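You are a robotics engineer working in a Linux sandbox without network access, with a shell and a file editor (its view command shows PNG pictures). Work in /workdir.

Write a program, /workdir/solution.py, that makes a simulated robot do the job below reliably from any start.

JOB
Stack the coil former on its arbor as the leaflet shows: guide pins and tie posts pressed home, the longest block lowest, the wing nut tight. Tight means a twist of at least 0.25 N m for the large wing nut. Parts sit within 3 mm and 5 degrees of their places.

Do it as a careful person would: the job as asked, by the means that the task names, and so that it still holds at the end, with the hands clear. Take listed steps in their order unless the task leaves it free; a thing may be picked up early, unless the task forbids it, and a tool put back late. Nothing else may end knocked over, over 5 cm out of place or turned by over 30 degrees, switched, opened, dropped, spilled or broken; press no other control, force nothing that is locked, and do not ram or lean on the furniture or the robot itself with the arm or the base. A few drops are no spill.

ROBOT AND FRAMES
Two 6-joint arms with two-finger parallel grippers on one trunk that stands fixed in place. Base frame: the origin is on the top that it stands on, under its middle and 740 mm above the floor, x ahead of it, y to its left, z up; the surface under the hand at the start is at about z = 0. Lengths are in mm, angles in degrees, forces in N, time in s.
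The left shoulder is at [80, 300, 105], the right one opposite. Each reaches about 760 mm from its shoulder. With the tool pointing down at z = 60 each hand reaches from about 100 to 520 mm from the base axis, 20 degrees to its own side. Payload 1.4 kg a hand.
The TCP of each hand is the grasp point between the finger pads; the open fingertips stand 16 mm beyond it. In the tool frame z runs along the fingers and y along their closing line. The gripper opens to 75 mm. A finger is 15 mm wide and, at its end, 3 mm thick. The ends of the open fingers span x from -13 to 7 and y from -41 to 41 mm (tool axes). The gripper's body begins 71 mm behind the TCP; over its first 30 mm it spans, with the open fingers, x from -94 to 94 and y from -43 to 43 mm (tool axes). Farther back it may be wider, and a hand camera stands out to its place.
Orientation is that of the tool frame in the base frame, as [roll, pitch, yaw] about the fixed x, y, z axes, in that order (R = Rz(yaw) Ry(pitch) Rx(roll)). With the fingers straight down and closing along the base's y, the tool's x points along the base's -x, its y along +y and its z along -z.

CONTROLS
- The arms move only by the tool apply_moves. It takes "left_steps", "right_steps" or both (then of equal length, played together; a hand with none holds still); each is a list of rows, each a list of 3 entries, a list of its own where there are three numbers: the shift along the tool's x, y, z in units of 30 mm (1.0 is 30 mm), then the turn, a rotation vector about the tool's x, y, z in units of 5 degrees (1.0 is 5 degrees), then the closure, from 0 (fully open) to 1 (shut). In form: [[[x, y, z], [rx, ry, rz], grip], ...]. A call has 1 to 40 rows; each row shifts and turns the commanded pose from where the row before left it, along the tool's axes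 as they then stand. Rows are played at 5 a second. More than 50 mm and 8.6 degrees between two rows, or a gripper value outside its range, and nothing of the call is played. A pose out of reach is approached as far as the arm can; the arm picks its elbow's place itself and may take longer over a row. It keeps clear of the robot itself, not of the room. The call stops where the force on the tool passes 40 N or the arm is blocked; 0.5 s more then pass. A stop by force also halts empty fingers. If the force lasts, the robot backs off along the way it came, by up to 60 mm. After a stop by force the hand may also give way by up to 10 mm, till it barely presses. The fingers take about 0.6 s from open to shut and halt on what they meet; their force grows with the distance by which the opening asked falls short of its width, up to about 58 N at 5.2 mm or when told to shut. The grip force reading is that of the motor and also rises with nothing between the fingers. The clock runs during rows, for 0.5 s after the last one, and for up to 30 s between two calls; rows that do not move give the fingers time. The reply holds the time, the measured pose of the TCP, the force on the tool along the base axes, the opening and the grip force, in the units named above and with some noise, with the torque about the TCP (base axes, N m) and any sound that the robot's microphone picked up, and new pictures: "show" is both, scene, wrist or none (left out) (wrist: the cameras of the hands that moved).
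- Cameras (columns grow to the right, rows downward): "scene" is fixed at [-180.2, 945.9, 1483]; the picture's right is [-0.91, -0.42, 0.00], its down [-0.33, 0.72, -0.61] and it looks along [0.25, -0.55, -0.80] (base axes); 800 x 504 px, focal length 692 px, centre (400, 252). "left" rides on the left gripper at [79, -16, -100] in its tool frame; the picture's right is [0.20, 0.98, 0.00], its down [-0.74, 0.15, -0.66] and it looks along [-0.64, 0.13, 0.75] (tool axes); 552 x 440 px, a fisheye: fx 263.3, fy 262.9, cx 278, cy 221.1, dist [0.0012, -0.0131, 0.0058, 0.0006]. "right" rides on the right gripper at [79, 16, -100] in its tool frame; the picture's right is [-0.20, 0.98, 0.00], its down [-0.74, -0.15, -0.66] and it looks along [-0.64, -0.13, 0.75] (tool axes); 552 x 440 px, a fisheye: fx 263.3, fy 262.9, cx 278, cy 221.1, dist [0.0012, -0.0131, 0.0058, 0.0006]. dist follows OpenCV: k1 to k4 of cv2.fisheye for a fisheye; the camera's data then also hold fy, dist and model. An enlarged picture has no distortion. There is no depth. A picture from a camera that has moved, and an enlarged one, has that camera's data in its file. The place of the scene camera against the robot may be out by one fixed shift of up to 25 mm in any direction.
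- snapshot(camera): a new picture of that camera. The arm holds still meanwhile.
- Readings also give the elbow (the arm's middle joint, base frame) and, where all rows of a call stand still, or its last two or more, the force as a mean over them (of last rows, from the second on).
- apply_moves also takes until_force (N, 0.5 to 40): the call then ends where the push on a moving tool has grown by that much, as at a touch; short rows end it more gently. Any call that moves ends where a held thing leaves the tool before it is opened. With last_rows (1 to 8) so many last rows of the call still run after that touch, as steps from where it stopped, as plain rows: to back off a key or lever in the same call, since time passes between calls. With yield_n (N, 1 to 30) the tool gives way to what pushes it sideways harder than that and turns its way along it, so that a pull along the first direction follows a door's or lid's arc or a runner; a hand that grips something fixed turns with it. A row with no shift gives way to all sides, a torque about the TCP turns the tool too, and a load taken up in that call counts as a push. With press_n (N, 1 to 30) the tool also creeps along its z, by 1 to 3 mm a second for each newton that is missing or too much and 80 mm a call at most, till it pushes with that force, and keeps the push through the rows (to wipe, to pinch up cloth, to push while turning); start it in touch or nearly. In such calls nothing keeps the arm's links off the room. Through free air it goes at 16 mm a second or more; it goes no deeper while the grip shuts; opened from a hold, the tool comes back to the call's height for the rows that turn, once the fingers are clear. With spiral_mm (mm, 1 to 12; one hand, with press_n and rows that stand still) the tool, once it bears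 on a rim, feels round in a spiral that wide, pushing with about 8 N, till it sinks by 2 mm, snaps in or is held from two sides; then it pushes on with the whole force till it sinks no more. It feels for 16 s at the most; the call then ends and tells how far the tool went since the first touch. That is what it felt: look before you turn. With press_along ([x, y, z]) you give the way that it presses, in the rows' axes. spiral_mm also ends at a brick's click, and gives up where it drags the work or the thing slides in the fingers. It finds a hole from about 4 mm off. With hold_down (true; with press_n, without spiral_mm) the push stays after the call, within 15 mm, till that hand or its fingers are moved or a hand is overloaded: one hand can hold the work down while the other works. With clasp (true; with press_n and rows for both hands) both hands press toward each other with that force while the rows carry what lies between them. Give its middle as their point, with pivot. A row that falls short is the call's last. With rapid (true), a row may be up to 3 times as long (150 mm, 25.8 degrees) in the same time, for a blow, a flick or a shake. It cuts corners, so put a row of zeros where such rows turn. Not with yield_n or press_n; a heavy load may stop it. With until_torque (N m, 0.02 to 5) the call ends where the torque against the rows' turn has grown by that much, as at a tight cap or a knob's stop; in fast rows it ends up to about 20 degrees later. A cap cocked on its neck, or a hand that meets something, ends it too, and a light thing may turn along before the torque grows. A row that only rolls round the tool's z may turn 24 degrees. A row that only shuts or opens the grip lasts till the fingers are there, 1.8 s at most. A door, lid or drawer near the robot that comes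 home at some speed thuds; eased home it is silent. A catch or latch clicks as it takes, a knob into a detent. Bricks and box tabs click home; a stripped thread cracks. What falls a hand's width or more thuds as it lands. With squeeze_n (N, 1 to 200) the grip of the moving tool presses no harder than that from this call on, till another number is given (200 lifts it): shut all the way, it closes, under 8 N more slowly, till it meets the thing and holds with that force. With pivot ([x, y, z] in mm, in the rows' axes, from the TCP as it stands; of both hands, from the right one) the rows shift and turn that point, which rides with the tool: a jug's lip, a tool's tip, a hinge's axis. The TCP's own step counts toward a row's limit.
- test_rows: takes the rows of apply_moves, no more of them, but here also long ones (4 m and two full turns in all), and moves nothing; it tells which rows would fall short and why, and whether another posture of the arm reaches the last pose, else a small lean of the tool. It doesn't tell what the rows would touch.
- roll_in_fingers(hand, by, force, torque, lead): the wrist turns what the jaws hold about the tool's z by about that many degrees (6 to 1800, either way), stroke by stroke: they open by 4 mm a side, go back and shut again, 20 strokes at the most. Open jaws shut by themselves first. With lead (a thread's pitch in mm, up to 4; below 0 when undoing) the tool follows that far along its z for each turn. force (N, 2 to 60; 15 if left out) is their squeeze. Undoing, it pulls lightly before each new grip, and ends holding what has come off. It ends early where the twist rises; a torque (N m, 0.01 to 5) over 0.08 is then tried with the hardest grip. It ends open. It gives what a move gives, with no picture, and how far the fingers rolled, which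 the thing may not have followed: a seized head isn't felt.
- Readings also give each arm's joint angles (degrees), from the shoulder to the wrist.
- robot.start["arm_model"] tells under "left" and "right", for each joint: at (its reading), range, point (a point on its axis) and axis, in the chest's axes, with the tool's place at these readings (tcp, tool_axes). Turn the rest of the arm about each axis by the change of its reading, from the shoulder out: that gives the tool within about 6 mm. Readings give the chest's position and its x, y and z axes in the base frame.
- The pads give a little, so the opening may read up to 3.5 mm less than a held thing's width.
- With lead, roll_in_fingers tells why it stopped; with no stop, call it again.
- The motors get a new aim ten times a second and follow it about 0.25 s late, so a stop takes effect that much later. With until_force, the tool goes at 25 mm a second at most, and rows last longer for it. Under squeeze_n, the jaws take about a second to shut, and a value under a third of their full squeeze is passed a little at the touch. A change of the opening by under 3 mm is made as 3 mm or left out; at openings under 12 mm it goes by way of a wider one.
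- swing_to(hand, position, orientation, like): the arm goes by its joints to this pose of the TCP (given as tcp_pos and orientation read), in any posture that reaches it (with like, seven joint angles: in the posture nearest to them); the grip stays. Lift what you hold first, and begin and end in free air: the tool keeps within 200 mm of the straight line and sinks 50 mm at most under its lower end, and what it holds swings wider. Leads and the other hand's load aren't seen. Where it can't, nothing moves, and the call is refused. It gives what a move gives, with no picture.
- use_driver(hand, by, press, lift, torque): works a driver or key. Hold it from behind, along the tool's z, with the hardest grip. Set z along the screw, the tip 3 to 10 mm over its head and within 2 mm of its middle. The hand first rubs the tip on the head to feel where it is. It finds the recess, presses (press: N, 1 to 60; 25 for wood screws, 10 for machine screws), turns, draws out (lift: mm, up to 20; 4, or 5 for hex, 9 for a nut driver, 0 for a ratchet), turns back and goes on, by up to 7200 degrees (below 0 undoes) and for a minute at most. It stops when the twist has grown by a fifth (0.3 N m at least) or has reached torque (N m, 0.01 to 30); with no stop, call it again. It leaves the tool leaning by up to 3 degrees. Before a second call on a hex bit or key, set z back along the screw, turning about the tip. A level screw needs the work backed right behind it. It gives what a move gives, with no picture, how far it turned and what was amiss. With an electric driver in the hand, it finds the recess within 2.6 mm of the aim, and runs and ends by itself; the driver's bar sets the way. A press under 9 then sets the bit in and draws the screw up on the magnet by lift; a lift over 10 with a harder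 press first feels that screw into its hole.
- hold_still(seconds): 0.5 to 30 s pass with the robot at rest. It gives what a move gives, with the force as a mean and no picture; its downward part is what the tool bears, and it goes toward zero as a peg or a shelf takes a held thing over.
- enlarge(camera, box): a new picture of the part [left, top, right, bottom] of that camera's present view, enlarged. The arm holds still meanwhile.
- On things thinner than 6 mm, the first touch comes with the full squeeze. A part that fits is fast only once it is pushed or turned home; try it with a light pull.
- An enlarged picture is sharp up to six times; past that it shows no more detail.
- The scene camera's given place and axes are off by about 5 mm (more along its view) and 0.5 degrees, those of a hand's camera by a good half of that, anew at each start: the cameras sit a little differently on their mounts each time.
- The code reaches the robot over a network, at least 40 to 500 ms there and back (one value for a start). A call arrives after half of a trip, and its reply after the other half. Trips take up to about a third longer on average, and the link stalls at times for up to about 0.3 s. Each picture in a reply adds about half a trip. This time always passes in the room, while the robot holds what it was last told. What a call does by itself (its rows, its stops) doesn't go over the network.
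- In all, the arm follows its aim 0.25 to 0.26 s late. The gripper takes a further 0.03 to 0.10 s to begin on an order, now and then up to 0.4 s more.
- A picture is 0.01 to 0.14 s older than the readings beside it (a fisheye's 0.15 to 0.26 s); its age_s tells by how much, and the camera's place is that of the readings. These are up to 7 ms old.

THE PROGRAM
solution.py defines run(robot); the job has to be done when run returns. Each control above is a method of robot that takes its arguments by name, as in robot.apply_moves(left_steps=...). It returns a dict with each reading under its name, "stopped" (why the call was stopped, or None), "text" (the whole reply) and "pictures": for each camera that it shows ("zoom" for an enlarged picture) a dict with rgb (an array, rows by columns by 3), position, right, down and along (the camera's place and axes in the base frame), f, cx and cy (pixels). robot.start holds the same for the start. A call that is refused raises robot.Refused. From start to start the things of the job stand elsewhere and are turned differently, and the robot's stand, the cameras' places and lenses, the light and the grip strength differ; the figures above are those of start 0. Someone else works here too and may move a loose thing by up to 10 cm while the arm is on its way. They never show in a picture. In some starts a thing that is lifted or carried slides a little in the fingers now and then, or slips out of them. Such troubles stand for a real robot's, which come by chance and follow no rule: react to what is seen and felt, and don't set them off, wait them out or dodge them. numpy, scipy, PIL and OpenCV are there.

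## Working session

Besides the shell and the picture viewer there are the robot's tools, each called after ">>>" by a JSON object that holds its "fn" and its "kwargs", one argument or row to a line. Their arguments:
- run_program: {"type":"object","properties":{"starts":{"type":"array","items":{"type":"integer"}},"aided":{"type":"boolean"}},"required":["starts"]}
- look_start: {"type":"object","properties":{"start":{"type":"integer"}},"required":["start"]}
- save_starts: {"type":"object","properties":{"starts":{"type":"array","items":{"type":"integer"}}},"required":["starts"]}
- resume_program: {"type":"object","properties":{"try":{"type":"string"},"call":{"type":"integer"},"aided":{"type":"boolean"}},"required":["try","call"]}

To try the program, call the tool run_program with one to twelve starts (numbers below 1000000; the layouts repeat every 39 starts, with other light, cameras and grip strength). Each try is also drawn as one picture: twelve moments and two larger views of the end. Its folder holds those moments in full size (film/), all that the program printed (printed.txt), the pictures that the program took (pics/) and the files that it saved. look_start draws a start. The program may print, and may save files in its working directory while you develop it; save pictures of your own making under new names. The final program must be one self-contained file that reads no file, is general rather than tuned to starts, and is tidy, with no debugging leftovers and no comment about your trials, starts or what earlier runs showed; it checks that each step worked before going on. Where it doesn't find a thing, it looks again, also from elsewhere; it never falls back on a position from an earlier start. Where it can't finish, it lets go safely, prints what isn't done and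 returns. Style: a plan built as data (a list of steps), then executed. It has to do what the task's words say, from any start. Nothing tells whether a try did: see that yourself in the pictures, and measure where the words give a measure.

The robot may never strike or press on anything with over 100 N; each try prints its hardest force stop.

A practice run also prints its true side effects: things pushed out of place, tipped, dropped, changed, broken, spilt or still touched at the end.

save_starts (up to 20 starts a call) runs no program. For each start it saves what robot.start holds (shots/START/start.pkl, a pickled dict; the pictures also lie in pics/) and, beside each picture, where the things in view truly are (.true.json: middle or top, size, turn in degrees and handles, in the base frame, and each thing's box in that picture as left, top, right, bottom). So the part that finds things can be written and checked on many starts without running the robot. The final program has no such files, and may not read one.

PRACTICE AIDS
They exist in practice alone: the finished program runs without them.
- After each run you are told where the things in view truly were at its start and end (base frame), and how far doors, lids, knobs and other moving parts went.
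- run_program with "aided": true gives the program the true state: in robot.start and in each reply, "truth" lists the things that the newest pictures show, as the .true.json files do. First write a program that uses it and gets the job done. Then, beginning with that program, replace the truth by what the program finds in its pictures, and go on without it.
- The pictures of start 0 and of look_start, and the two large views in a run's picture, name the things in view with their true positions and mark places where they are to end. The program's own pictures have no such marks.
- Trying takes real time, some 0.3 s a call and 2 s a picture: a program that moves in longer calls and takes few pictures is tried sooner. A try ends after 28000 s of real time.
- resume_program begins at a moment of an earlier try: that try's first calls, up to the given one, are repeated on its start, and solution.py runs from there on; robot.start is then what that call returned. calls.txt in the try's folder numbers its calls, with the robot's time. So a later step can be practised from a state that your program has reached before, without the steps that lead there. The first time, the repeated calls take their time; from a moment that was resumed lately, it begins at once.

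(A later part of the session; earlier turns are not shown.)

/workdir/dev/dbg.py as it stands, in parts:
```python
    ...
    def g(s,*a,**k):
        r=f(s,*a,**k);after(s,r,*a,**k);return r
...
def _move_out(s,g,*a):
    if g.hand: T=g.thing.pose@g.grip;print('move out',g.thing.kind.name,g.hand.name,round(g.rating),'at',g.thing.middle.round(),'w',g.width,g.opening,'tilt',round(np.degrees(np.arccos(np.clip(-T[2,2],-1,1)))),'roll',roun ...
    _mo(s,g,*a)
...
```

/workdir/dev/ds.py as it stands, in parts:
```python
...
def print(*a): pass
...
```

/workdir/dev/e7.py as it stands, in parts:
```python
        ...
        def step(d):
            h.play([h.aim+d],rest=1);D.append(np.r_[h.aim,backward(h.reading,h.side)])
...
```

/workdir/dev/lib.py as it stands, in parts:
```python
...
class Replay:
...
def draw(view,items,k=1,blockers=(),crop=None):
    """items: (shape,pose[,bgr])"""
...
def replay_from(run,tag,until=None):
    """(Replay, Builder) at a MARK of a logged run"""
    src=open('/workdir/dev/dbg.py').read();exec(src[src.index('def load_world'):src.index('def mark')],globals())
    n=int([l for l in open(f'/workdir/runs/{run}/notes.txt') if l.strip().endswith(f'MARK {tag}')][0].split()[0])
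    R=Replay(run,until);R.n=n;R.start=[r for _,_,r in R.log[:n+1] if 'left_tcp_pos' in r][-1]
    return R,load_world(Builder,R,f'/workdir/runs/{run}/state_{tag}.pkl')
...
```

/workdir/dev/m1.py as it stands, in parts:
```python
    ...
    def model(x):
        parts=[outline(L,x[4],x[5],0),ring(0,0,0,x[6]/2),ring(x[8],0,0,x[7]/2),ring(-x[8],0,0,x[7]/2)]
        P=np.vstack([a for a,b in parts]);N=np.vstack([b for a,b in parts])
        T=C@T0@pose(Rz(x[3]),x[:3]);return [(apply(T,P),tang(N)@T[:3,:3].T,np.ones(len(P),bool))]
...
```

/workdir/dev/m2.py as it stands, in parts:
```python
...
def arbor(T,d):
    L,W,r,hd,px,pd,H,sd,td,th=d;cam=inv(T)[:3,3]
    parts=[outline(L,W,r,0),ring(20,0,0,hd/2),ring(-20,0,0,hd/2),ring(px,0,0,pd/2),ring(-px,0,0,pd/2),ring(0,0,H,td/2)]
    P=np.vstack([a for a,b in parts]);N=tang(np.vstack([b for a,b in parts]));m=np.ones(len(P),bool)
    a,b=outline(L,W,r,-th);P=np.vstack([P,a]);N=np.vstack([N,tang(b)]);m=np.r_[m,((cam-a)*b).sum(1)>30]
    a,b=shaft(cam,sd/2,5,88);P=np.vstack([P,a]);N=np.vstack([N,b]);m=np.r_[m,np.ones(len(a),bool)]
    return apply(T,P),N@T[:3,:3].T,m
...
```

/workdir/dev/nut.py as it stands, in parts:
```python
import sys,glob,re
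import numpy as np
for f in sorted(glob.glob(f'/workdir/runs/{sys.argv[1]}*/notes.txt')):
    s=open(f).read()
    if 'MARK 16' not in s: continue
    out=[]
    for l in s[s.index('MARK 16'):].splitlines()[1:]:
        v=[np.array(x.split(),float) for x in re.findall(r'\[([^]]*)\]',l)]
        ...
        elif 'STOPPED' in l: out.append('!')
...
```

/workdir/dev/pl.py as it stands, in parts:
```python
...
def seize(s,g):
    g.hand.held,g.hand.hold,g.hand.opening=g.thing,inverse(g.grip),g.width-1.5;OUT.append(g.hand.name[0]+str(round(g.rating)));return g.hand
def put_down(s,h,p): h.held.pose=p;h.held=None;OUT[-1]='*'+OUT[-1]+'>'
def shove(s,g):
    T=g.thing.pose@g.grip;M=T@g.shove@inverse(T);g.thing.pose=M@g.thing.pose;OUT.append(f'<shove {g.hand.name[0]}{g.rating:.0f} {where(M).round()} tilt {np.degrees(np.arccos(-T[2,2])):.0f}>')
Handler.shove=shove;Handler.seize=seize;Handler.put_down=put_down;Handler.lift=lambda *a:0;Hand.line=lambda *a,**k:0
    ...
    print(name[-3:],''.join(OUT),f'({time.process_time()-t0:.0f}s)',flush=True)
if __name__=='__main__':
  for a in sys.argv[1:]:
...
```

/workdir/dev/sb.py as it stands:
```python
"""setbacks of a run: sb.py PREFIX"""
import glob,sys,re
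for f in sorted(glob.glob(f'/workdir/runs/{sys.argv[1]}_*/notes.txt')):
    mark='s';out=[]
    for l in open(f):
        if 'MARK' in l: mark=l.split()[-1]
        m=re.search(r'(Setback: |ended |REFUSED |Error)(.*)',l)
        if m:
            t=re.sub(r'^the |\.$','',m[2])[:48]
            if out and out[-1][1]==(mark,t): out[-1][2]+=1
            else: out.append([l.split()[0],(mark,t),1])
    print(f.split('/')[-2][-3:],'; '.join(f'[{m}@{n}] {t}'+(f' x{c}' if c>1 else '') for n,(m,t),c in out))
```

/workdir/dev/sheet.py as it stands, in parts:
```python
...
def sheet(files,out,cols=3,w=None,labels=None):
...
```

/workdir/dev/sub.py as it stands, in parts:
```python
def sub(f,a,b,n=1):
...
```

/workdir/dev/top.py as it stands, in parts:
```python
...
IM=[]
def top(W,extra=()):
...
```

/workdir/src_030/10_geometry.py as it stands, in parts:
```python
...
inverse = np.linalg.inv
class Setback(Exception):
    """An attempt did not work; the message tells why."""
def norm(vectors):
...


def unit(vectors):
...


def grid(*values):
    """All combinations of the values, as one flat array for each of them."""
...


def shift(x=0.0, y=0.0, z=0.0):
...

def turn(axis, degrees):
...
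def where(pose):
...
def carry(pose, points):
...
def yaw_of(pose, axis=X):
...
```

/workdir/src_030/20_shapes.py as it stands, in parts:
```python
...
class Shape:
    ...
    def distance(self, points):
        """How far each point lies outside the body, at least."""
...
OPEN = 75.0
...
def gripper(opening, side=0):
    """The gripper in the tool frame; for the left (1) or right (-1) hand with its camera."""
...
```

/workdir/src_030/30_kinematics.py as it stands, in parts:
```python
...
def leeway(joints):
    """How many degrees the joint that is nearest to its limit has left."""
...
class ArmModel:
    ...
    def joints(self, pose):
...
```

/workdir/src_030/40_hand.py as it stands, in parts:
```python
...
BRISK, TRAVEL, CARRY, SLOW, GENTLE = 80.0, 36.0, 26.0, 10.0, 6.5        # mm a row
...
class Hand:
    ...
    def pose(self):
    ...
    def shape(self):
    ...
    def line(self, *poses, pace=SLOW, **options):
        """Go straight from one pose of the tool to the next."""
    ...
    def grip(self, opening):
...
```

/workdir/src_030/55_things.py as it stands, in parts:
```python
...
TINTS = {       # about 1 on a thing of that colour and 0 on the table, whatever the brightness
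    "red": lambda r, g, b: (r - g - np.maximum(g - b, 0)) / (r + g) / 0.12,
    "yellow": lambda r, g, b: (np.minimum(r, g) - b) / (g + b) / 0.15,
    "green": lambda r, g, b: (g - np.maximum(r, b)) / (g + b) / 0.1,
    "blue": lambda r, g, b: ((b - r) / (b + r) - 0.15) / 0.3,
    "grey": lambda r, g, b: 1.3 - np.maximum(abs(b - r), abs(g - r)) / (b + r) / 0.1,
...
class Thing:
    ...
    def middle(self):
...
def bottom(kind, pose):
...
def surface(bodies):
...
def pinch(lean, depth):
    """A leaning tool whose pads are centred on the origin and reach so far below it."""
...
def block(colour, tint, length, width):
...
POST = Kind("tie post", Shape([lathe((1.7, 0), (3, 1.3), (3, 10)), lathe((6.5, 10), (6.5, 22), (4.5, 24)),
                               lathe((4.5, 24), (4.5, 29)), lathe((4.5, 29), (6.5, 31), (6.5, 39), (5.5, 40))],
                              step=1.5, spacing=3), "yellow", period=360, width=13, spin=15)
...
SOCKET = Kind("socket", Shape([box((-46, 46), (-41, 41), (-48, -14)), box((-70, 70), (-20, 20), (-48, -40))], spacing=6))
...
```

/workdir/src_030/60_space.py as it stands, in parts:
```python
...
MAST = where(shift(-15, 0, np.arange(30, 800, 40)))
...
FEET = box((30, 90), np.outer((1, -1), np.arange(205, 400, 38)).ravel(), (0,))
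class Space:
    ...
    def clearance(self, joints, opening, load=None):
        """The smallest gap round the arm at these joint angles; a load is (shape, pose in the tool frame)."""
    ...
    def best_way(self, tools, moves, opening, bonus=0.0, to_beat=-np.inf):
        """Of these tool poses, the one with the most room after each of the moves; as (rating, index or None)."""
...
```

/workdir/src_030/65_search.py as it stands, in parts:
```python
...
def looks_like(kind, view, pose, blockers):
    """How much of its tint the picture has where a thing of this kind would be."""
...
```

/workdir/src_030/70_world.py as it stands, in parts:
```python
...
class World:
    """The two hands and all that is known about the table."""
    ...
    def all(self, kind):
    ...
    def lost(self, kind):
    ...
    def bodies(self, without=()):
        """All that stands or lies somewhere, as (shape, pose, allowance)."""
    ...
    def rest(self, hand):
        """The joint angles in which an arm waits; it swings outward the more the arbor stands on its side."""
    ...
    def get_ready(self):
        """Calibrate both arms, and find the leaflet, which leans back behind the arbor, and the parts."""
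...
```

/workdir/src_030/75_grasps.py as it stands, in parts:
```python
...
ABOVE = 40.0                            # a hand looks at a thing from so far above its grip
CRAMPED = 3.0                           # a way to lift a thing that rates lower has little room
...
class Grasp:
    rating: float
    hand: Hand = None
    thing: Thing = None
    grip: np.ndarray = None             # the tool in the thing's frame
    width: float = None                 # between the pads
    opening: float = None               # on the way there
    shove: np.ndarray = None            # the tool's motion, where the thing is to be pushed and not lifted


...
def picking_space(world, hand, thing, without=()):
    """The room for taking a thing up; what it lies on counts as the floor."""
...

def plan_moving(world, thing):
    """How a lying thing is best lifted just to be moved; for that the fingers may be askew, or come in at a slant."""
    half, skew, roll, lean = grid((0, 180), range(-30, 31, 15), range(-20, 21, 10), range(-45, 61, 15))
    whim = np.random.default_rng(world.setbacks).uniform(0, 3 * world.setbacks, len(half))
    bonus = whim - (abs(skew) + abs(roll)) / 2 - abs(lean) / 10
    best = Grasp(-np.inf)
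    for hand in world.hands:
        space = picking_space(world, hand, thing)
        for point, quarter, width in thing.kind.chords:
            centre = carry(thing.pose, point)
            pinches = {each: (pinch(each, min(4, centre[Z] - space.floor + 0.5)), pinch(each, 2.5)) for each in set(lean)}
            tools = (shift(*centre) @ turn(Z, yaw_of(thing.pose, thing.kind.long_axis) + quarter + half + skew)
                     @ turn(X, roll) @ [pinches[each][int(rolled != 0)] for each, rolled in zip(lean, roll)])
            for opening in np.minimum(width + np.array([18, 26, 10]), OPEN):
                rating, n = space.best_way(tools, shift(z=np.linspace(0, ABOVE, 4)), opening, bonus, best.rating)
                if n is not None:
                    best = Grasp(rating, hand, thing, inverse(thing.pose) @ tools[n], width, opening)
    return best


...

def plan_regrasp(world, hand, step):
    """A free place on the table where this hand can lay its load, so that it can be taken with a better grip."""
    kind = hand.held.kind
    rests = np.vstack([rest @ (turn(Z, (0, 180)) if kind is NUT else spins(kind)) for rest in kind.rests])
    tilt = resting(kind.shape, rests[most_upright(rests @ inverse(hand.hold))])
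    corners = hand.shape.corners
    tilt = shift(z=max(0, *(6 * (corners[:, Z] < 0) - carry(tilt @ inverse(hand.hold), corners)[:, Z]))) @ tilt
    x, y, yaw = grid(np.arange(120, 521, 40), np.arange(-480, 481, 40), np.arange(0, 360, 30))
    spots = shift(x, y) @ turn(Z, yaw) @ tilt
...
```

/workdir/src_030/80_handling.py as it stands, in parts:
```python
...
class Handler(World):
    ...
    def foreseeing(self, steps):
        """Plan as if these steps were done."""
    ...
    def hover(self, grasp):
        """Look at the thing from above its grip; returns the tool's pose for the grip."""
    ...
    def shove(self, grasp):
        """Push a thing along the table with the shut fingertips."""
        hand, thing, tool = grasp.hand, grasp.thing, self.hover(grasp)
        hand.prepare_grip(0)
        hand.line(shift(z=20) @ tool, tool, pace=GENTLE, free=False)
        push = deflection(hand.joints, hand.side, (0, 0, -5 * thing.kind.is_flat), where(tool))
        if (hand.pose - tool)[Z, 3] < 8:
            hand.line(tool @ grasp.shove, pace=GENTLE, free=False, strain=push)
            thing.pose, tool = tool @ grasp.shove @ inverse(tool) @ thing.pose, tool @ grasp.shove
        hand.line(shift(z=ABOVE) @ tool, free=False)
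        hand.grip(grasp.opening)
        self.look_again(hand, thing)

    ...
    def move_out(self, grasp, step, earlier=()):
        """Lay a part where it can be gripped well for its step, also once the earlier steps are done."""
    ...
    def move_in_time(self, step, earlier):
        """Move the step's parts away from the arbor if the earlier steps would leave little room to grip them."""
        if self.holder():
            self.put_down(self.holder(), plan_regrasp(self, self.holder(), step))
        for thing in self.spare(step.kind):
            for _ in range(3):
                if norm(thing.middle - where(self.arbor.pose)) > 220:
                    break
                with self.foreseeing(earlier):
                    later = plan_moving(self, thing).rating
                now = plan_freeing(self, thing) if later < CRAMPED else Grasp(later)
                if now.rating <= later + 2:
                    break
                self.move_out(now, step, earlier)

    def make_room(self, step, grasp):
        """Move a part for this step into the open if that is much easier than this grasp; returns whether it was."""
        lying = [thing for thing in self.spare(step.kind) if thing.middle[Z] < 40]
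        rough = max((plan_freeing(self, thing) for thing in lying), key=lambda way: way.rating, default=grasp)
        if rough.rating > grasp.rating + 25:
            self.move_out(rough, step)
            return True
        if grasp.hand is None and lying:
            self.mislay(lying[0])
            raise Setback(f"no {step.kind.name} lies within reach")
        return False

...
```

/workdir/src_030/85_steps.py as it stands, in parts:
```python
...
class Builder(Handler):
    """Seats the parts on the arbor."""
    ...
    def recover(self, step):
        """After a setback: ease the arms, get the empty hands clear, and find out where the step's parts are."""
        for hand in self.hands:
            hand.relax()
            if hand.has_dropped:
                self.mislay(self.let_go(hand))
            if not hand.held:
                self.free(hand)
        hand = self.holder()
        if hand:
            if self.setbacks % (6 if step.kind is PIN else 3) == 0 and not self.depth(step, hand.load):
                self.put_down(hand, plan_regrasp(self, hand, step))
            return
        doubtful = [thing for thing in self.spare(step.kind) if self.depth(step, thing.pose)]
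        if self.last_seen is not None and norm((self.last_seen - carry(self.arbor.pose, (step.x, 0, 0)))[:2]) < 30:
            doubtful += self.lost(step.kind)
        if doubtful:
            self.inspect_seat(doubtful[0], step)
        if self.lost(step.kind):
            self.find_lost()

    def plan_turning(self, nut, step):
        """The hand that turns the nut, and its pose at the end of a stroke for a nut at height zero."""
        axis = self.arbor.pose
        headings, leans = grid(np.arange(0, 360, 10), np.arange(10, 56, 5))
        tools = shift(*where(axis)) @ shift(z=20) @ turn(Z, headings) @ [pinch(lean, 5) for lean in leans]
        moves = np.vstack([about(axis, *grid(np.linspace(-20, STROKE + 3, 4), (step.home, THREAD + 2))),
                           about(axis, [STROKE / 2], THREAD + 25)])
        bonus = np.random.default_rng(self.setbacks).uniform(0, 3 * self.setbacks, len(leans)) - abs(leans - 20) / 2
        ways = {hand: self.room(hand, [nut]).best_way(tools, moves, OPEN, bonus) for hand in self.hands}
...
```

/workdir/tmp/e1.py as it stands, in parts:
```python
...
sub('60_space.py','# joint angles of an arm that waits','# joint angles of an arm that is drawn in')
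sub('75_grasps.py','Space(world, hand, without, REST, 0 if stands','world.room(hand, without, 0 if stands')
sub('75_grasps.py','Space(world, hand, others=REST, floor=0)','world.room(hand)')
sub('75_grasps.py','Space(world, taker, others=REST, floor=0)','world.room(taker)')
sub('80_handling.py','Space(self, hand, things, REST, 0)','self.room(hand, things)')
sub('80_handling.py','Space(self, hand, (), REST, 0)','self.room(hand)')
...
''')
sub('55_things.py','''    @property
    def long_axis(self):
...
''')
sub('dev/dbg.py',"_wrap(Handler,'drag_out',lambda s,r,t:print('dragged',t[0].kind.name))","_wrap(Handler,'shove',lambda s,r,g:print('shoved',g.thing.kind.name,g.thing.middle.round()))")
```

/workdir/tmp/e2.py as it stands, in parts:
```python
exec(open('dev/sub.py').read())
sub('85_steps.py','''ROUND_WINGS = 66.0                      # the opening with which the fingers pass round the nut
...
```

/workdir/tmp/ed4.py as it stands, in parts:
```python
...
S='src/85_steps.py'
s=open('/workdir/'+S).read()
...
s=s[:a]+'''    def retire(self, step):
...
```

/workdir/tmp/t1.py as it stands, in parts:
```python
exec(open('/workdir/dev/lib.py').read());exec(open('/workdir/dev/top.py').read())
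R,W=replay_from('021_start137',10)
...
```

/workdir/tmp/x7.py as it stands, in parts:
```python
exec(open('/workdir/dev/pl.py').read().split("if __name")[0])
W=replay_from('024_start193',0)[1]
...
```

View /workdir/tmp/s.png

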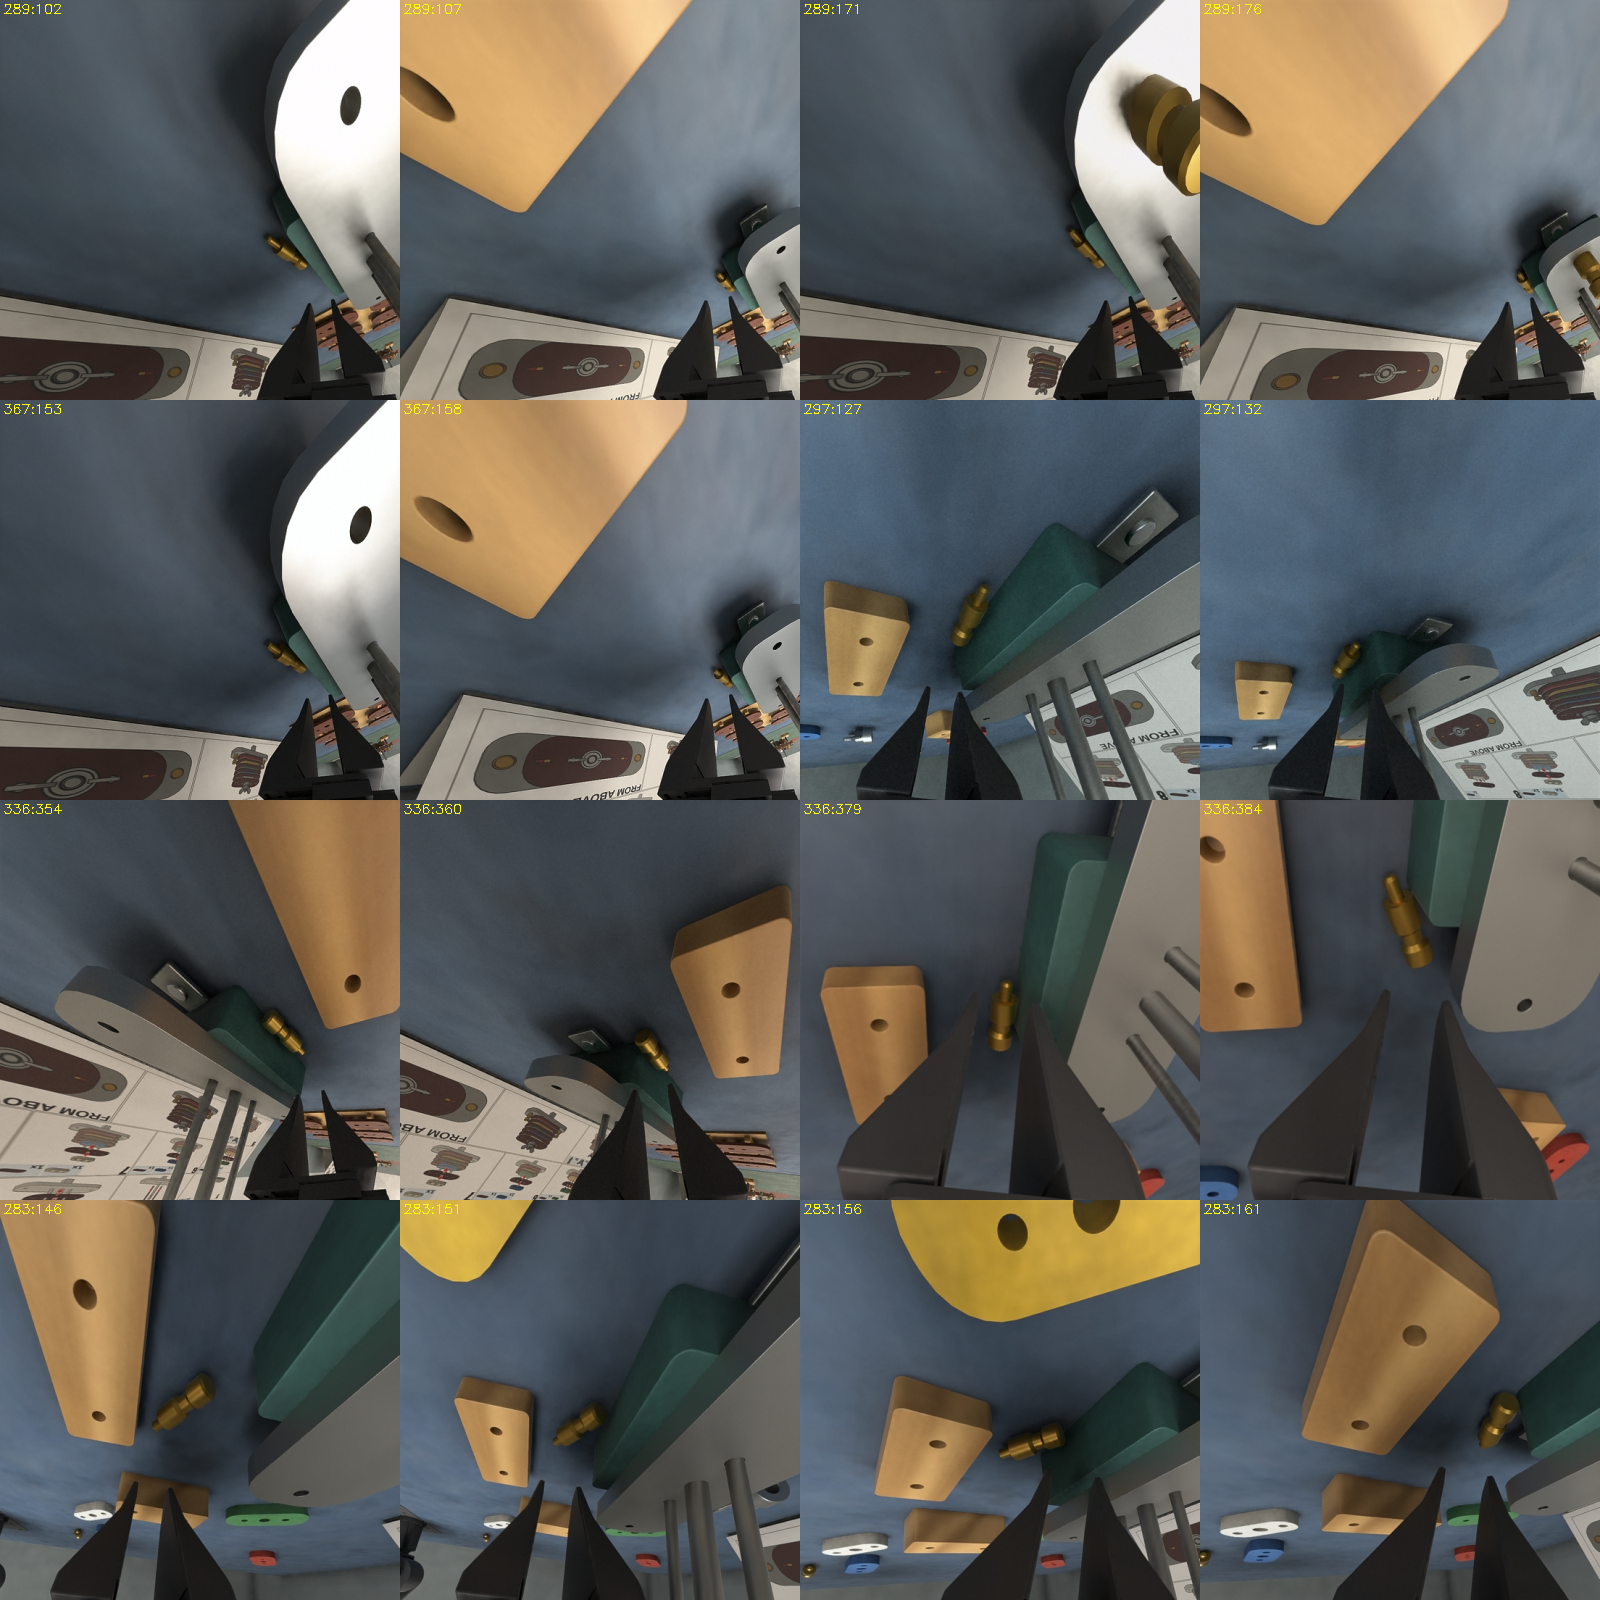

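```bash
cd /workdir && export OMP_NUM_THREADS=1 && python dev/sb.py 030 | cut -c1-400; grep -h "MARK [01c]$" runs/030_*/notes.txt | awk '{printf "%s %s %s | ",$1,$2,$4} $4=="c"{print ""}'; python dev/nut.py 030 | cut -c1-650 | grep "<"; sed -n 30,330p runs/030_start336/calls.txt | grep -c snapshot
```

```text
283 [0@106] guide pin does not go into its hole; [c@151] tie post is no longer where it was x2; [14@198] tie post is no longer where it was
285 [15@194] wing nut is no longer where it was
289 [c@107] tie post is no longer where it was; [14@156] no tie post lies within reach; [14@176] tie post is no longer where it was
297 [c@124] tie post lies otherwise than it did; [c@132] tie post is no longer where it was x2
306 
309 [c@121] white block is no longer where it was
310 [c@120] tie post is no longer where it was
311 [c@122] tie post is no longer where it was
328 [c@130] tie post is no longer where it was; [14@190] no tie post lies within reach
336 [c@360] tie post is no longer where it was x2
349 [c@142] tie post is no longer where it was
367 [0@107] guide pin does not go into its hole; [c@158] tie post is no longer where it was; [14@204] no tie post lies within reach
65 165s 0 | 126 282s 1 | 143 324s c | 
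82 223s 0 | 104 279s 1 | 130 344s c | 
60 148s 0 | 77 186s 1 | 99 239s c | 
78 230s 0 | 104 297s 1 | 121 346s c | 
54 130s 0 | 74 169s 1 | 92 210s c | 
78 198s 0 | 96 237s 1 | 118 293s c | 
67 164s 0 | 93 221s 1 | 111 265s c | 
70 159s 0 | 95 212s 1 | 114 258s c | 
78 210s 0 | 98 258s 1 | 121 316s c | 
296 732s 0 | 331 802s 1 | 351 847s c | 
70 191s 0 | 109 280s 1 | 134 338s c | 
61 143s 0 | 126 271s 1 | 150 328s c | 
285 <98.0 -70> 4/19 6/49 4/19 <97.9 16> 4/49 5/18 10/18 <96.9 34> 5/17 5/18 ! 5/18 4/18 5/18 7/18 <96.0 44> 5/19 8/49 6/18 <94.4 -7> 7/49 11/18 10/48 <93.5 87> 6/19 12/49 6/18 <92.2 -8> 5/49 3/18 ! 9/18 7/18 1/18 4/18 <91.2 88> 9/19 9/49 <90.4 -83> 7/19 <90.1 13> ! 8/49 29/49 34/49 37/49 37/49 39/49 36/49 67/49 The coil former is stacked and its nut is tight.
306 <98.0 -90> 4/19 7/49 7/18 <97.5 15> 5/49 6/19 4/49 <96.8 -75> 4/19 7/49 3/18 <95.8 13> 8/49 7/18 10/49 <94.3 -77> 4/19 10/49 8/18 <93.2 15> 6/49 4/18 9/49 <92.0 -77> 6/19 10/49 10/18 <90.9 15> 9/49 <91.0 -71> 7/18 <91.4 14> 15/49 <91.2 -70> ! 6/18 35/18 36/18 39/18 37/18 35/18 39/19 37/19 33/19 25/19 27/19 24/18 17/18 <90.3 88> ! 4/18 79/18 The coil former is stacked and its nut is tight.
309 <99.3 -60> 5/19 8/49 7/18 <97.9 61> 6/49 7/19 5/47 <96.9 -29> 6/19 6/49 9/18 <95.5 67> 6/49 6/19 4/47 <95.6 -29> 9/19 2/49 7/18 <94.1 58> 5/49 8/19 3/17 <93.2 -77> 2/46 6/18 3/47 <91.6 -13> 5/18 5/47 ! 21/17 19/17 29/17 45/17 73/18 The coil former is stacked and its nut is tight.
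310 <98.9 79> 5/49 7/18 10/48 <97.7 -16> 3/19 7/49 7/18 <96.6 74> 8/49 6/19 7/48 <95.3 -14> 4/19 4/49 1/18 <94.1 72> 3/49 4/18 4/48 <93.0 -14> 6/19 5/49 6/18 <91.8 71> 6/49 9/19 6/48 <90.7 -14> 7/19 <91.9 88> 5/49 <90.2 4> 21/19 27/19 25/19 27/19 32/19 29/19 21/19 17/18 <90.9 85> ! 3/2 6/2 6/2 7/2 <89.9 -58> 20/19 25/19 26/19 27/19 30/19 23/19 21/19 12/18 <89.7 86> ! 12/49 76/49 The coil former is stacked and its nut is tight.
311 <98.7 48> 6/49 6/19 9/49 <97.9 -64> 2/19 5/49 7/19 <96.4 22> 3/49 8/19 7/48 <95.0 -74> 6/19 8/49 9/18 <93.5 11> 9/49 4/19 5/48 <92.9 -75> 5/19 7/49 10/18 <92.5 14> 8/49 5/19 4/48 <90.6 -74> 6/19 <90.1 30> 6/49 <90.8 -68> 30/18 34/18 37/18 33/18 34/18 42/18 41/18 53/18F8 65/18 The coil former is stacked and its nut is tight.
349 <98.7 78> 8/49 3/18 6/48 <97.4 -14> 5/19 9/49 8/18 <96.3 73> 5/49 8/18 4/48 <95.1 -8> 4/19 6/49 7/18 <95.5 76> 4/49 6/18 10/49 <95.5 -5> 7/18 9/49 4/18 <91.9 79> 4/49 5/18 6/48 <90.7 -11> 12/19 <90.4 -87> 9/49 <90.1 -5> 21/19 19/19 28/19 32/19 33/19 30/18 23/18 16/18 <89.9 85> ! 11/49 32/49 37/49 40/49 38/49 37/49 71/49 The coil former is stacked and its nut is tight.
103
```

```bash
cd /workdir && export OMP_NUM_THREADS=1 && cat > tmp/g6.py <<'E'
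exec(open('/workdir/dev/lib.py').read())
R=Replay(sys.argv[1]);W=Builder(R);IM=[]
sp=World.spot
def spot(s,kind,view):
    n=len(s.lost(kind));sp(s,kind,view)
    if len(s.lost(kind))<n: print(R.n,kind.name,[t.middle.round() for t in s.all(kind) if t.pose is not None][-1],flush=True)
World.spot=spot
lo=World.locate
def locate(s,kind,pose,view,blockers,enough=.55):
    r=lo(s,kind,pose,view,blockers,enough)
    if not r and R.n>60:
        F=lo(s,kind,pose,view,blockers,0);print('   ',R.n,'rejected',kind.name,carry(pose,kind.shape.middle).round(),F and (round(F.support,2),round(F.seen,2)))
        if len(IM)<12: IM.append(draw(view,[(kind.shape,F.pose if F else pose)],1,blockers))
    return r
World.locate=locate
try: W.get_ready()
except R.End as e: print(e)
if IM: sheet(IM,'/workdir/tmp/s.png',4,400)
E
time python tmp/g6.py 030_start336 | tail -40
```

```text
37 plate [308. 562.  16.]
39 pin block [431. -32.  13.]
40 post block [284. 112.   7.]
42 yellow block [ 513. -124.   14.]
47 plate [456. 483.  16.]
50 plate [462. 396.  15.]
50 green block [135.  50.   7.]
50 blue block [217. -72.   6.]
57 white block [ 392. -185.    5.]
58 wing nut [300. -85.   9.]
    62 rejected tie post [410. 554.   7.] (np.float64(0.33), np.float64(0.58))
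64 plate [447. 575.  17.]
65 tie post [143. 390.   6.]
    96 rejected tie post [332. 165.   6.] (np.float64(0.52), np.float64(0.78))
    97 rejected tie post [331. 165.   6.] (np.float64(0.52), np.float64(0.78))
128 tie post [342. 162.   5.]
    140 rejected red block [ 538. -153.    6.] None
    262 rejected red block [ 532. -150.    5.] None
    283 rejected red block [ 533. -153.    6.] None
296 red block [ 525. -143.    5.]
real	1m26.407s
user	1m23.821s
sys	0m1.756s
```

```bash
cd /workdir && export OMP_NUM_THREADS=1 && cat > tmp/g7.py <<'E'
exec(open('/workdir/dev/lib.py').read())
R=Replay(sys.argv[1],int(sys.argv[2]));W=Builder(R);IM=[]
lo=World.locate
def locate(s,kind,pose,view,blockers,enough=.55):
    F=lo(s,kind,pose,view,blockers,enough)
    print(R.n,kind.name,carry(pose,kind.shape.middle).round(),F and (carry(F.pose,kind.shape.middle).round(),round(F.support,2),round(F.seen,2),[round(float(looks_like(replace(kind,tint=t),view,F.pose,blockers)),2) for t in TINTS]),view.hand.balance)
    IM.append(draw(view,[(kind.shape,F.pose if F else pose)],1,blockers))
    return F
World.locate=locate
try: W.get_ready()
except R.End as e: print(e)
if IM: sheet(IM[-3:],'/workdir/tmp/s.png',3,500)
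E
python tmp/g7.py 030_start336 43 | sed 's/np.float64//g'
```

```text
36 plate [315. 474.  16.] (array([315., 474.,  16.]), (0.92), (1.0), [1.03, 0.64, -2.56, -1.45, -1.54]) [0.94 1.01 1.05]
37 plate [307. 561.  16.] (array([308., 562.,  16.]), (0.91), (1.0), [0.93, 0.57, -2.35, -1.38, -1.33]) [0.94 1.01 1.05]
38 pin block [280. 119.  13.] None [0.94 1.01 1.05]
39 pin block [429. -31.  14.] (array([431., -32.,  13.]), (0.73), (1.0), [-0.31, 1.34, -1.47, -1.53, -1.79]) [0.94 1.01 1.05]
40 post block [284. 112.   8.] (array([284., 112.,   7.]), (0.84), (1.0), [-0.23, 1.23, -1.41, -1.46, -1.59]) [0.94 1.01 1.05]
41 red block [ 503. -108.    6.] None [0.94 1.01 1.05]
42 yellow block [ 521. -135.    7.] (array([ 513., -124.,   14.]), (0.65), (1.0), [2.53, 0.52, -5.97, -1.92, -2.96]) [0.94 1.01 1.05]
end of log
```

View /workdir/tmp/s.png

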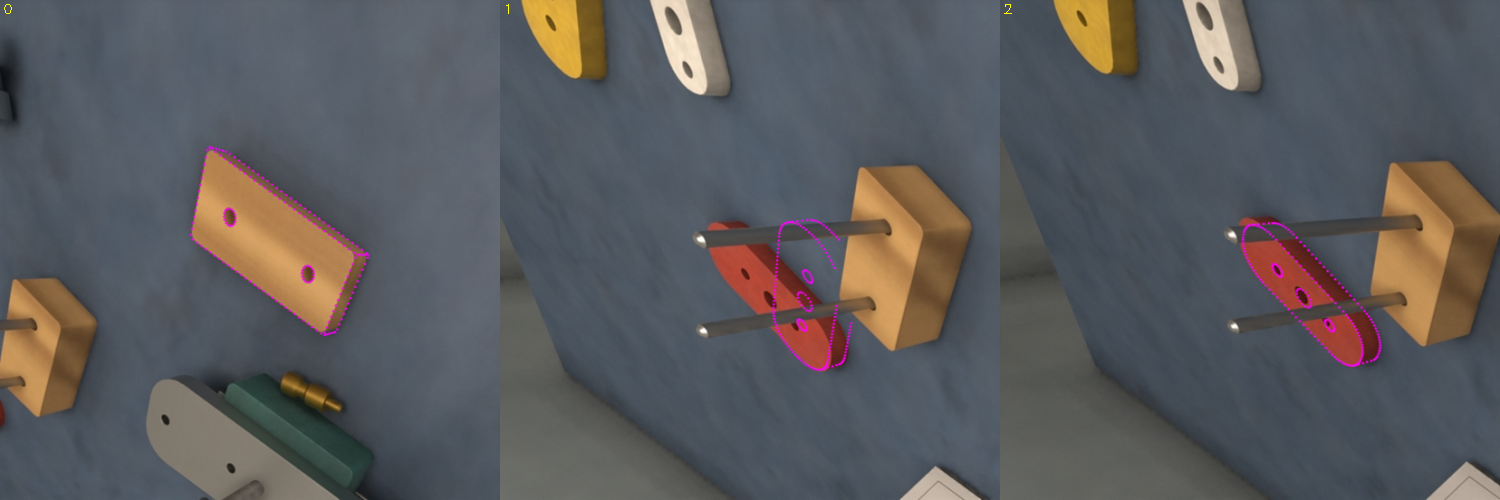

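```bash
cd /workdir && export OMP_NUM_THREADS=1 && cat > tmp/e3.py <<'E'
exec(open('dev/sub.py').read())
sub('55_things.py','(np.minimum(r, g) - b) / (g + b) / 0.15','(np.minimum(r, g) - b - np.maximum(r - 2 * g + b, 0)) / (g + b) / 0.15')
sub('75_grasps.py','''    shove: np.ndarray = None ''','''    sidestep: np.ndarray = (0, 0, 0)    # the tool's shift from the grip above, just before it gets down to the thing
    shove: np.ndarray = None ''')
block('75_grasps.py','def plan_moving','def plan_regrasp','''def plan_moving(world, thing, entries=((18, 0), (26, 0), (10, 0))):
    """How a lying thing is best lifted just to be moved; for that the fingers may be askew, or come in at a slant.

    Each entry tells by how much the fingers are wider than the thing, and how far beside it they come down.
    """
    half, skew, roll, lean = grid((0, 180), range(-30, 31, 15), range(-20, 21, 10), range(-45, 61, 15))
    whim = np.random.default_rng(world.setbacks).uniform(0, 3 * world.setbacks, len(half))
    bonus = whim - (abs(skew) + abs(roll)) / 2 - abs(lean) / 10
    best = Grasp(-np.inf)
    for hand in world.hands:
        space = picking_space(world, hand, thing)
        for (point, quarter, width), (spare, aside) in itertools.product(thing.kind.chords, entries):
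            if quarter and aside:
                continue
            centre, opening = carry(thing.pose, point), min(width + spare, OPEN)
            frame = shift(*centre) @ turn(Z, yaw_of(thing.pose, thing.kind.long_axis) + quarter) @ shift(y=aside)
            pinches = {each: (pinch(each, min(4, centre[Z] - space.floor + 0.5)), pinch(each, 2.5)) for each in set(lean)}
            tools = (frame @ turn(Z, half + skew) @ turn(X, roll)
                     @ [pinches[each][int(rolled != 0)] for each, rolled in zip(lean, roll)])
            rating, n = space.best_way(tools, shift(z=np.linspace(0, ABOVE, 4)), opening, bonus, best.rating)
            if n is not None:
                best = Grasp(rating, hand, thing, inverse(thing.pose) @ tools[n], width, opening,
                             -aside * frame[:3, Y] @ tools[n, :3, :3])
    return best


def shoves(world, thing):
    """The ways to push a lying thing, as (merit, where the fingertips begin, how they move).

    A flat thing is drawn along by its top; a round one would roll from under that, and is pushed from behind.
    """
    kind, cloud = thing.kind, carry(thing.pose, thing.kind.shape.cloud)
    others = np.vstack([surface(world.bodies([thing])), FEET, MAST])
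    inward = unit(where(world.arbor.pose) - thing.middle)
    for angle in range(0, 360, 20):
        way = turn(Z, yaw_of(thing.pose, kind.long_axis) + angle)[:3, X]
        if kind.is_flat:
            spot, move, merit = (*thing.middle[:2], cloud[:, Z].max()), 45 * way, 14 * way @ inward
        else:
            behind = thing.middle + way * (((cloud - thing.middle) @ way).min() - 16)
            spot, move = (*behind[:2], cloud[:, Z].min() + 2), 70 * way
            merit = 8 * min(cdist(spot + np.outer(np.linspace(0, 1, 8), move), others).min(), 10)
        yield merit + cdist(cloud[::3] + move, others).min(), spot, move


def plan_shoving(world, thing):
    """How a lying thing is best pushed into the open with the shut fingertips."""
    _, spot, move = max(shoves(world, thing), key=lambda shove: shove[0])
    heading, lean, roll = grid(range(0, 360, 15), range(-30, 46, 15), (-15, 0, 15))
    tools = shift(*spot) @ turn(Z, heading) @ turn(X, roll) @ [pinch(each, 1) for each in lean]
    whim = np.random.default_rng(world.setbacks).uniform(0, 3 * world.setbacks, len(tools))
    moves = np.array([shift(*share * move[:2], rise) for share in (0, 0.5, 1) for rise in (0, ABOVE)])
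    best = Grasp(-np.inf)
    for hand in world.hands:
        space = picking_space(world, hand, thing, [thing])
        rating, n = space.best_way(tools, moves, 0, whim - abs(roll) / 5 - abs(lean) / 10, best.rating)
        if n is not None:
            best = Grasp(rating, hand, thing, inverse(thing.pose) @ tools[n], 0, 20, shove=shift(*move))
    return best


def plan_freeing(world, thing):
    """How a lying thing is best got out of where it is; close by the socket, a finger slides down along its wall."""
    best = plan_moving(world, thing)
    gap = SOCKET.shape.distance(carry(inverse(world.arbor.pose) @ thing.pose, thing.kind.shape.cloud)).min()
    if best.rating < CRAMPED and gap < 8:
        guided = plan_moving(world, thing, ((10, 12), (10, -12)))
        best = guided if guided.rating > best.rating + 6 else best
    if best.hand is None or best.rating < -10 and thing.kind.is_flat and bottom(thing.kind, thing.pose) < 10:
        best = max(best, plan_shoving(world, thing), key=lambda way: way.rating)
    return best


''')
sub('75_grasps.py',"# the tool's motion, where the thing is to be pushed and not lifted","# the motion, where the thing is to be pushed and not lifted")
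sub('80_handling.py','''            hand.line(tool @ grasp.shove, pace=GENTLE, free=False, strain=push)
            thing.pose, tool = tool @ grasp.shove @ inverse(tool) @ thing.pose, tool @ grasp.shove
''','''            thing.pose, tool = grasp.shove @ [thing.pose, tool]
            hand.line(tool, pace=GENTLE, free=False, strain=push)
''')
sub('80_handling.py','''        hand, thing, tool = grasp.hand, grasp.thing, self.hover(grasp)
        hand.line(shift(z=20) @ tool, tool, pace=GENTLE)
''','''        hand, thing, lane = grasp.hand, grasp.thing, self.hover(grasp)
        tool = lane @ shift(*grasp.sidestep)
        hand.line(*shift(z=(20, 15, 15)) @ [lane, lane, tool], tool, pace=GENTLE, free=not any(grasp.sidestep))
''')
block('80_handling.py','        for thing in self.spare(step.kind):\n            for _ in range(3)','    def make_room','''        if self.lost(step.kind):
            raise Setback(f"the {step.kind.name} is not found")
        for thing in self.spare(step.kind):
            if norm(thing.middle - where(self.arbor.pose)) < 220:
                with self.foreseeing(earlier):
                    later = plan_moving(self, thing).rating
                now = plan_freeing(self, thing) if later < CRAMPED else Grasp(later)
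                if now.rating > later + 2:
                    self.move_out(now, step, earlier)

''')
sub('dev/dbg.py',"'w',g.width,g.opening,","'w',g.width,g.opening,'side',np.round(g.sidestep),")
sub('dev/pl.py',"M=T@g.shove@inverse(T)","M=g.shove")
sub('dev/pl.py',"OUT.append(g.hand.name[0]+str(round(g.rating)))","OUT.append(g.hand.name[0]+str(round(g.rating))+'G'*any(g.sidestep))")
E
python tmp/e3.py; cat > tmp/g5.py <<'E'
exec(open('/workdir/dev/top.py').read().split("if __name__")[0])
for run in sys.argv[2:]:
    W=replay_from(run,'c' if os.path.exists(f'/workdir/runs/{run}/state_c.pkl') else 2)[1]
    for h in W.hands: h.joints=W.rest(h)
    t=min(W.spare(POST),key=lambda t:norm(t.middle-where(W.arbor.pose)))
    t0=time.process_time();g=plan_freeing(W,t);print(run,round(g.rating,1),round(time.process_time()-t0),'s',t.middle,g.width,g.opening,np.round(g.sidestep),g.shove is not None)
    ex=[]
    if g.hand:
        T=t.pose@g.grip;S=picking_space(W,g.hand,t,[t]);print('  ',g.hand.name,'z',T[:3,2],'y',T[:3,1],'at',carry(g.grip@shift(*g.sidestep),(1.5,0,14)))
        for P in (T,T@shift(*g.sidestep)):
            q=g.hand.model.joints(P);print('  ',leeway(q).round(1),round(S.clearance(q,g.opening),1),[(th.kind.name,round(d,1)) for th in W.things+[Thing(SOCKET,W.arbor.pose)] if th.pose is not None and (d:=gripper(round(g.opening),g.hand.side).distance(carry(inverse(P)@th.pose,th.kind.shape.cloud)).min())<9])
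        ex=[(gripper(round(g.opening),g.hand.side),T,None)]
    IM.append(top(W,ex))
sheet(IM,sys.argv[1],2,800)
E
(python tmp/g5.py tmp/s.png 029_start250 030_start289 030_start328 030_start367 030_start310 > tmp/a.txt & python tmp/g5.py tmp/s2.png 029_start258 030_start297 030_start336 027_start219 029_start271 030_start349 > tmp/b.txt; wait); cat tmp/a.txt tmp/b.txt | sed 's/np.float64//g'
```

```text
029_start250 -inf 16 s [452.35 -48.58   5.19] None None [0 0 0] False
030_start289 -inf 15 s [452.27 -54.4    9.74] None None [0 0 0] False
030_start328 -inf 16 s [450.08 -57.     6.32] None None [0 0 0] False
030_start367 -inf 21 s [450.26 -50.75   0.65] None None [0 0 0] False
030_start310 -13.9 17 s [451.57 -22.95   4.82] 13 23 [0. 0. 0.] False
   left z [ 0.15 -0.27 -0.95] y [ 0.46  0.87 -0.17] at [-0.85 -0.28 15.55]
   25.9 3.0 [('arbor', (7.7)), ('tie post', (3.7)), ('socket', (3.0))]
   25.9 3.0 [('arbor', (7.7)), ('tie post', (3.7)), ('socket', (3.0))]
029_start258 -1.4 14 s [336.44 163.38   5.91] 40 50 [0. 0. 0.] False
   right z [ 0.7   0.12 -0.71] y [-0.17  0.99  0.  ] at [-1.3  -0.89 20.  ]
   40.3 4.0 [('tie post', (5.0)), ('socket', (4.8))]
   40.3 4.0 [('tie post', (5.0)), ('socket', (4.8))]
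030_start297 -8.4 19 s [340.08 170.18   1.08] 40 50 [0. 0. 0.] False
   right z [ 0.71 -0.05 -0.71] y [0.07 1.   0.  ] at [-1.31 -0.98 20.66]
   31.7 4.3 [('post block', (5.7)), ('tie post', (4.4)), ('socket', (4.3))]
   31.7 4.3 [('post block', (5.7)), ('tie post', (4.4)), ('socket', (4.3))]
030_start336 -16.3 19 s [342.09 162.03   5.24] 40 50 [0. 0. 0.] False
   right z [ 0.27  0.15 -0.95] y [-0.08 -0.98 -0.17] at [-0.85 -1.86 20.59]
   14.9 2.3 [('arbor', (5.6)), ('post block', (3.7)), ('tie post', (4.6)), ('guide pin', (3.4)), ('socket', (2.3))]
   14.9 2.3 [('arbor', (5.6)), ('post block', (3.7)), ('tie post', (4.6)), ('guide pin', (3.4)), ('socket', (2.3))]
027_start219 -12.9 17 s [340.99 162.49   5.62] 40 50 [0. 0. 0.] False
   left z [ 0.7  -0.06 -0.71] y [ 0.09  1.   -0.  ] at [-1.3  -0.98 20.67]
   20.3 2.7 [('tie post', (4.4)), ('socket', (2.7))]
   20.3 2.7 [('tie post', (4.4)), ('socket', (2.7))]
029_start271 -19.0 21 s [447.1  -22.44   1.82] 13 23 [0. 0. 0.] False
   left z [ 0.07 -0.41 -0.91] y [ 0.44  0.83 -0.34] at [-0.81 -0.41 15.59]
   31.7 3.0 [('tie post', (3.8)), ('socket', (3.0))]
   31.7 3.0 [('tie post', (3.8)), ('socket', (3.0))]
030_start349 -13.5 17 s [451.3  -19.97   5.16] 13 23 [0. 0. 0.] False
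   right z [-0.14  0.22 -0.97] y [0.85 0.52 0.  ] at [ 0.69 -0.57 18.11]
   16.8 4.0 [('tie post', (3.9)), ('socket', (4.0))]
   16.8 4.0 [('tie post', (3.9)), ('socket', (4.0))]
```

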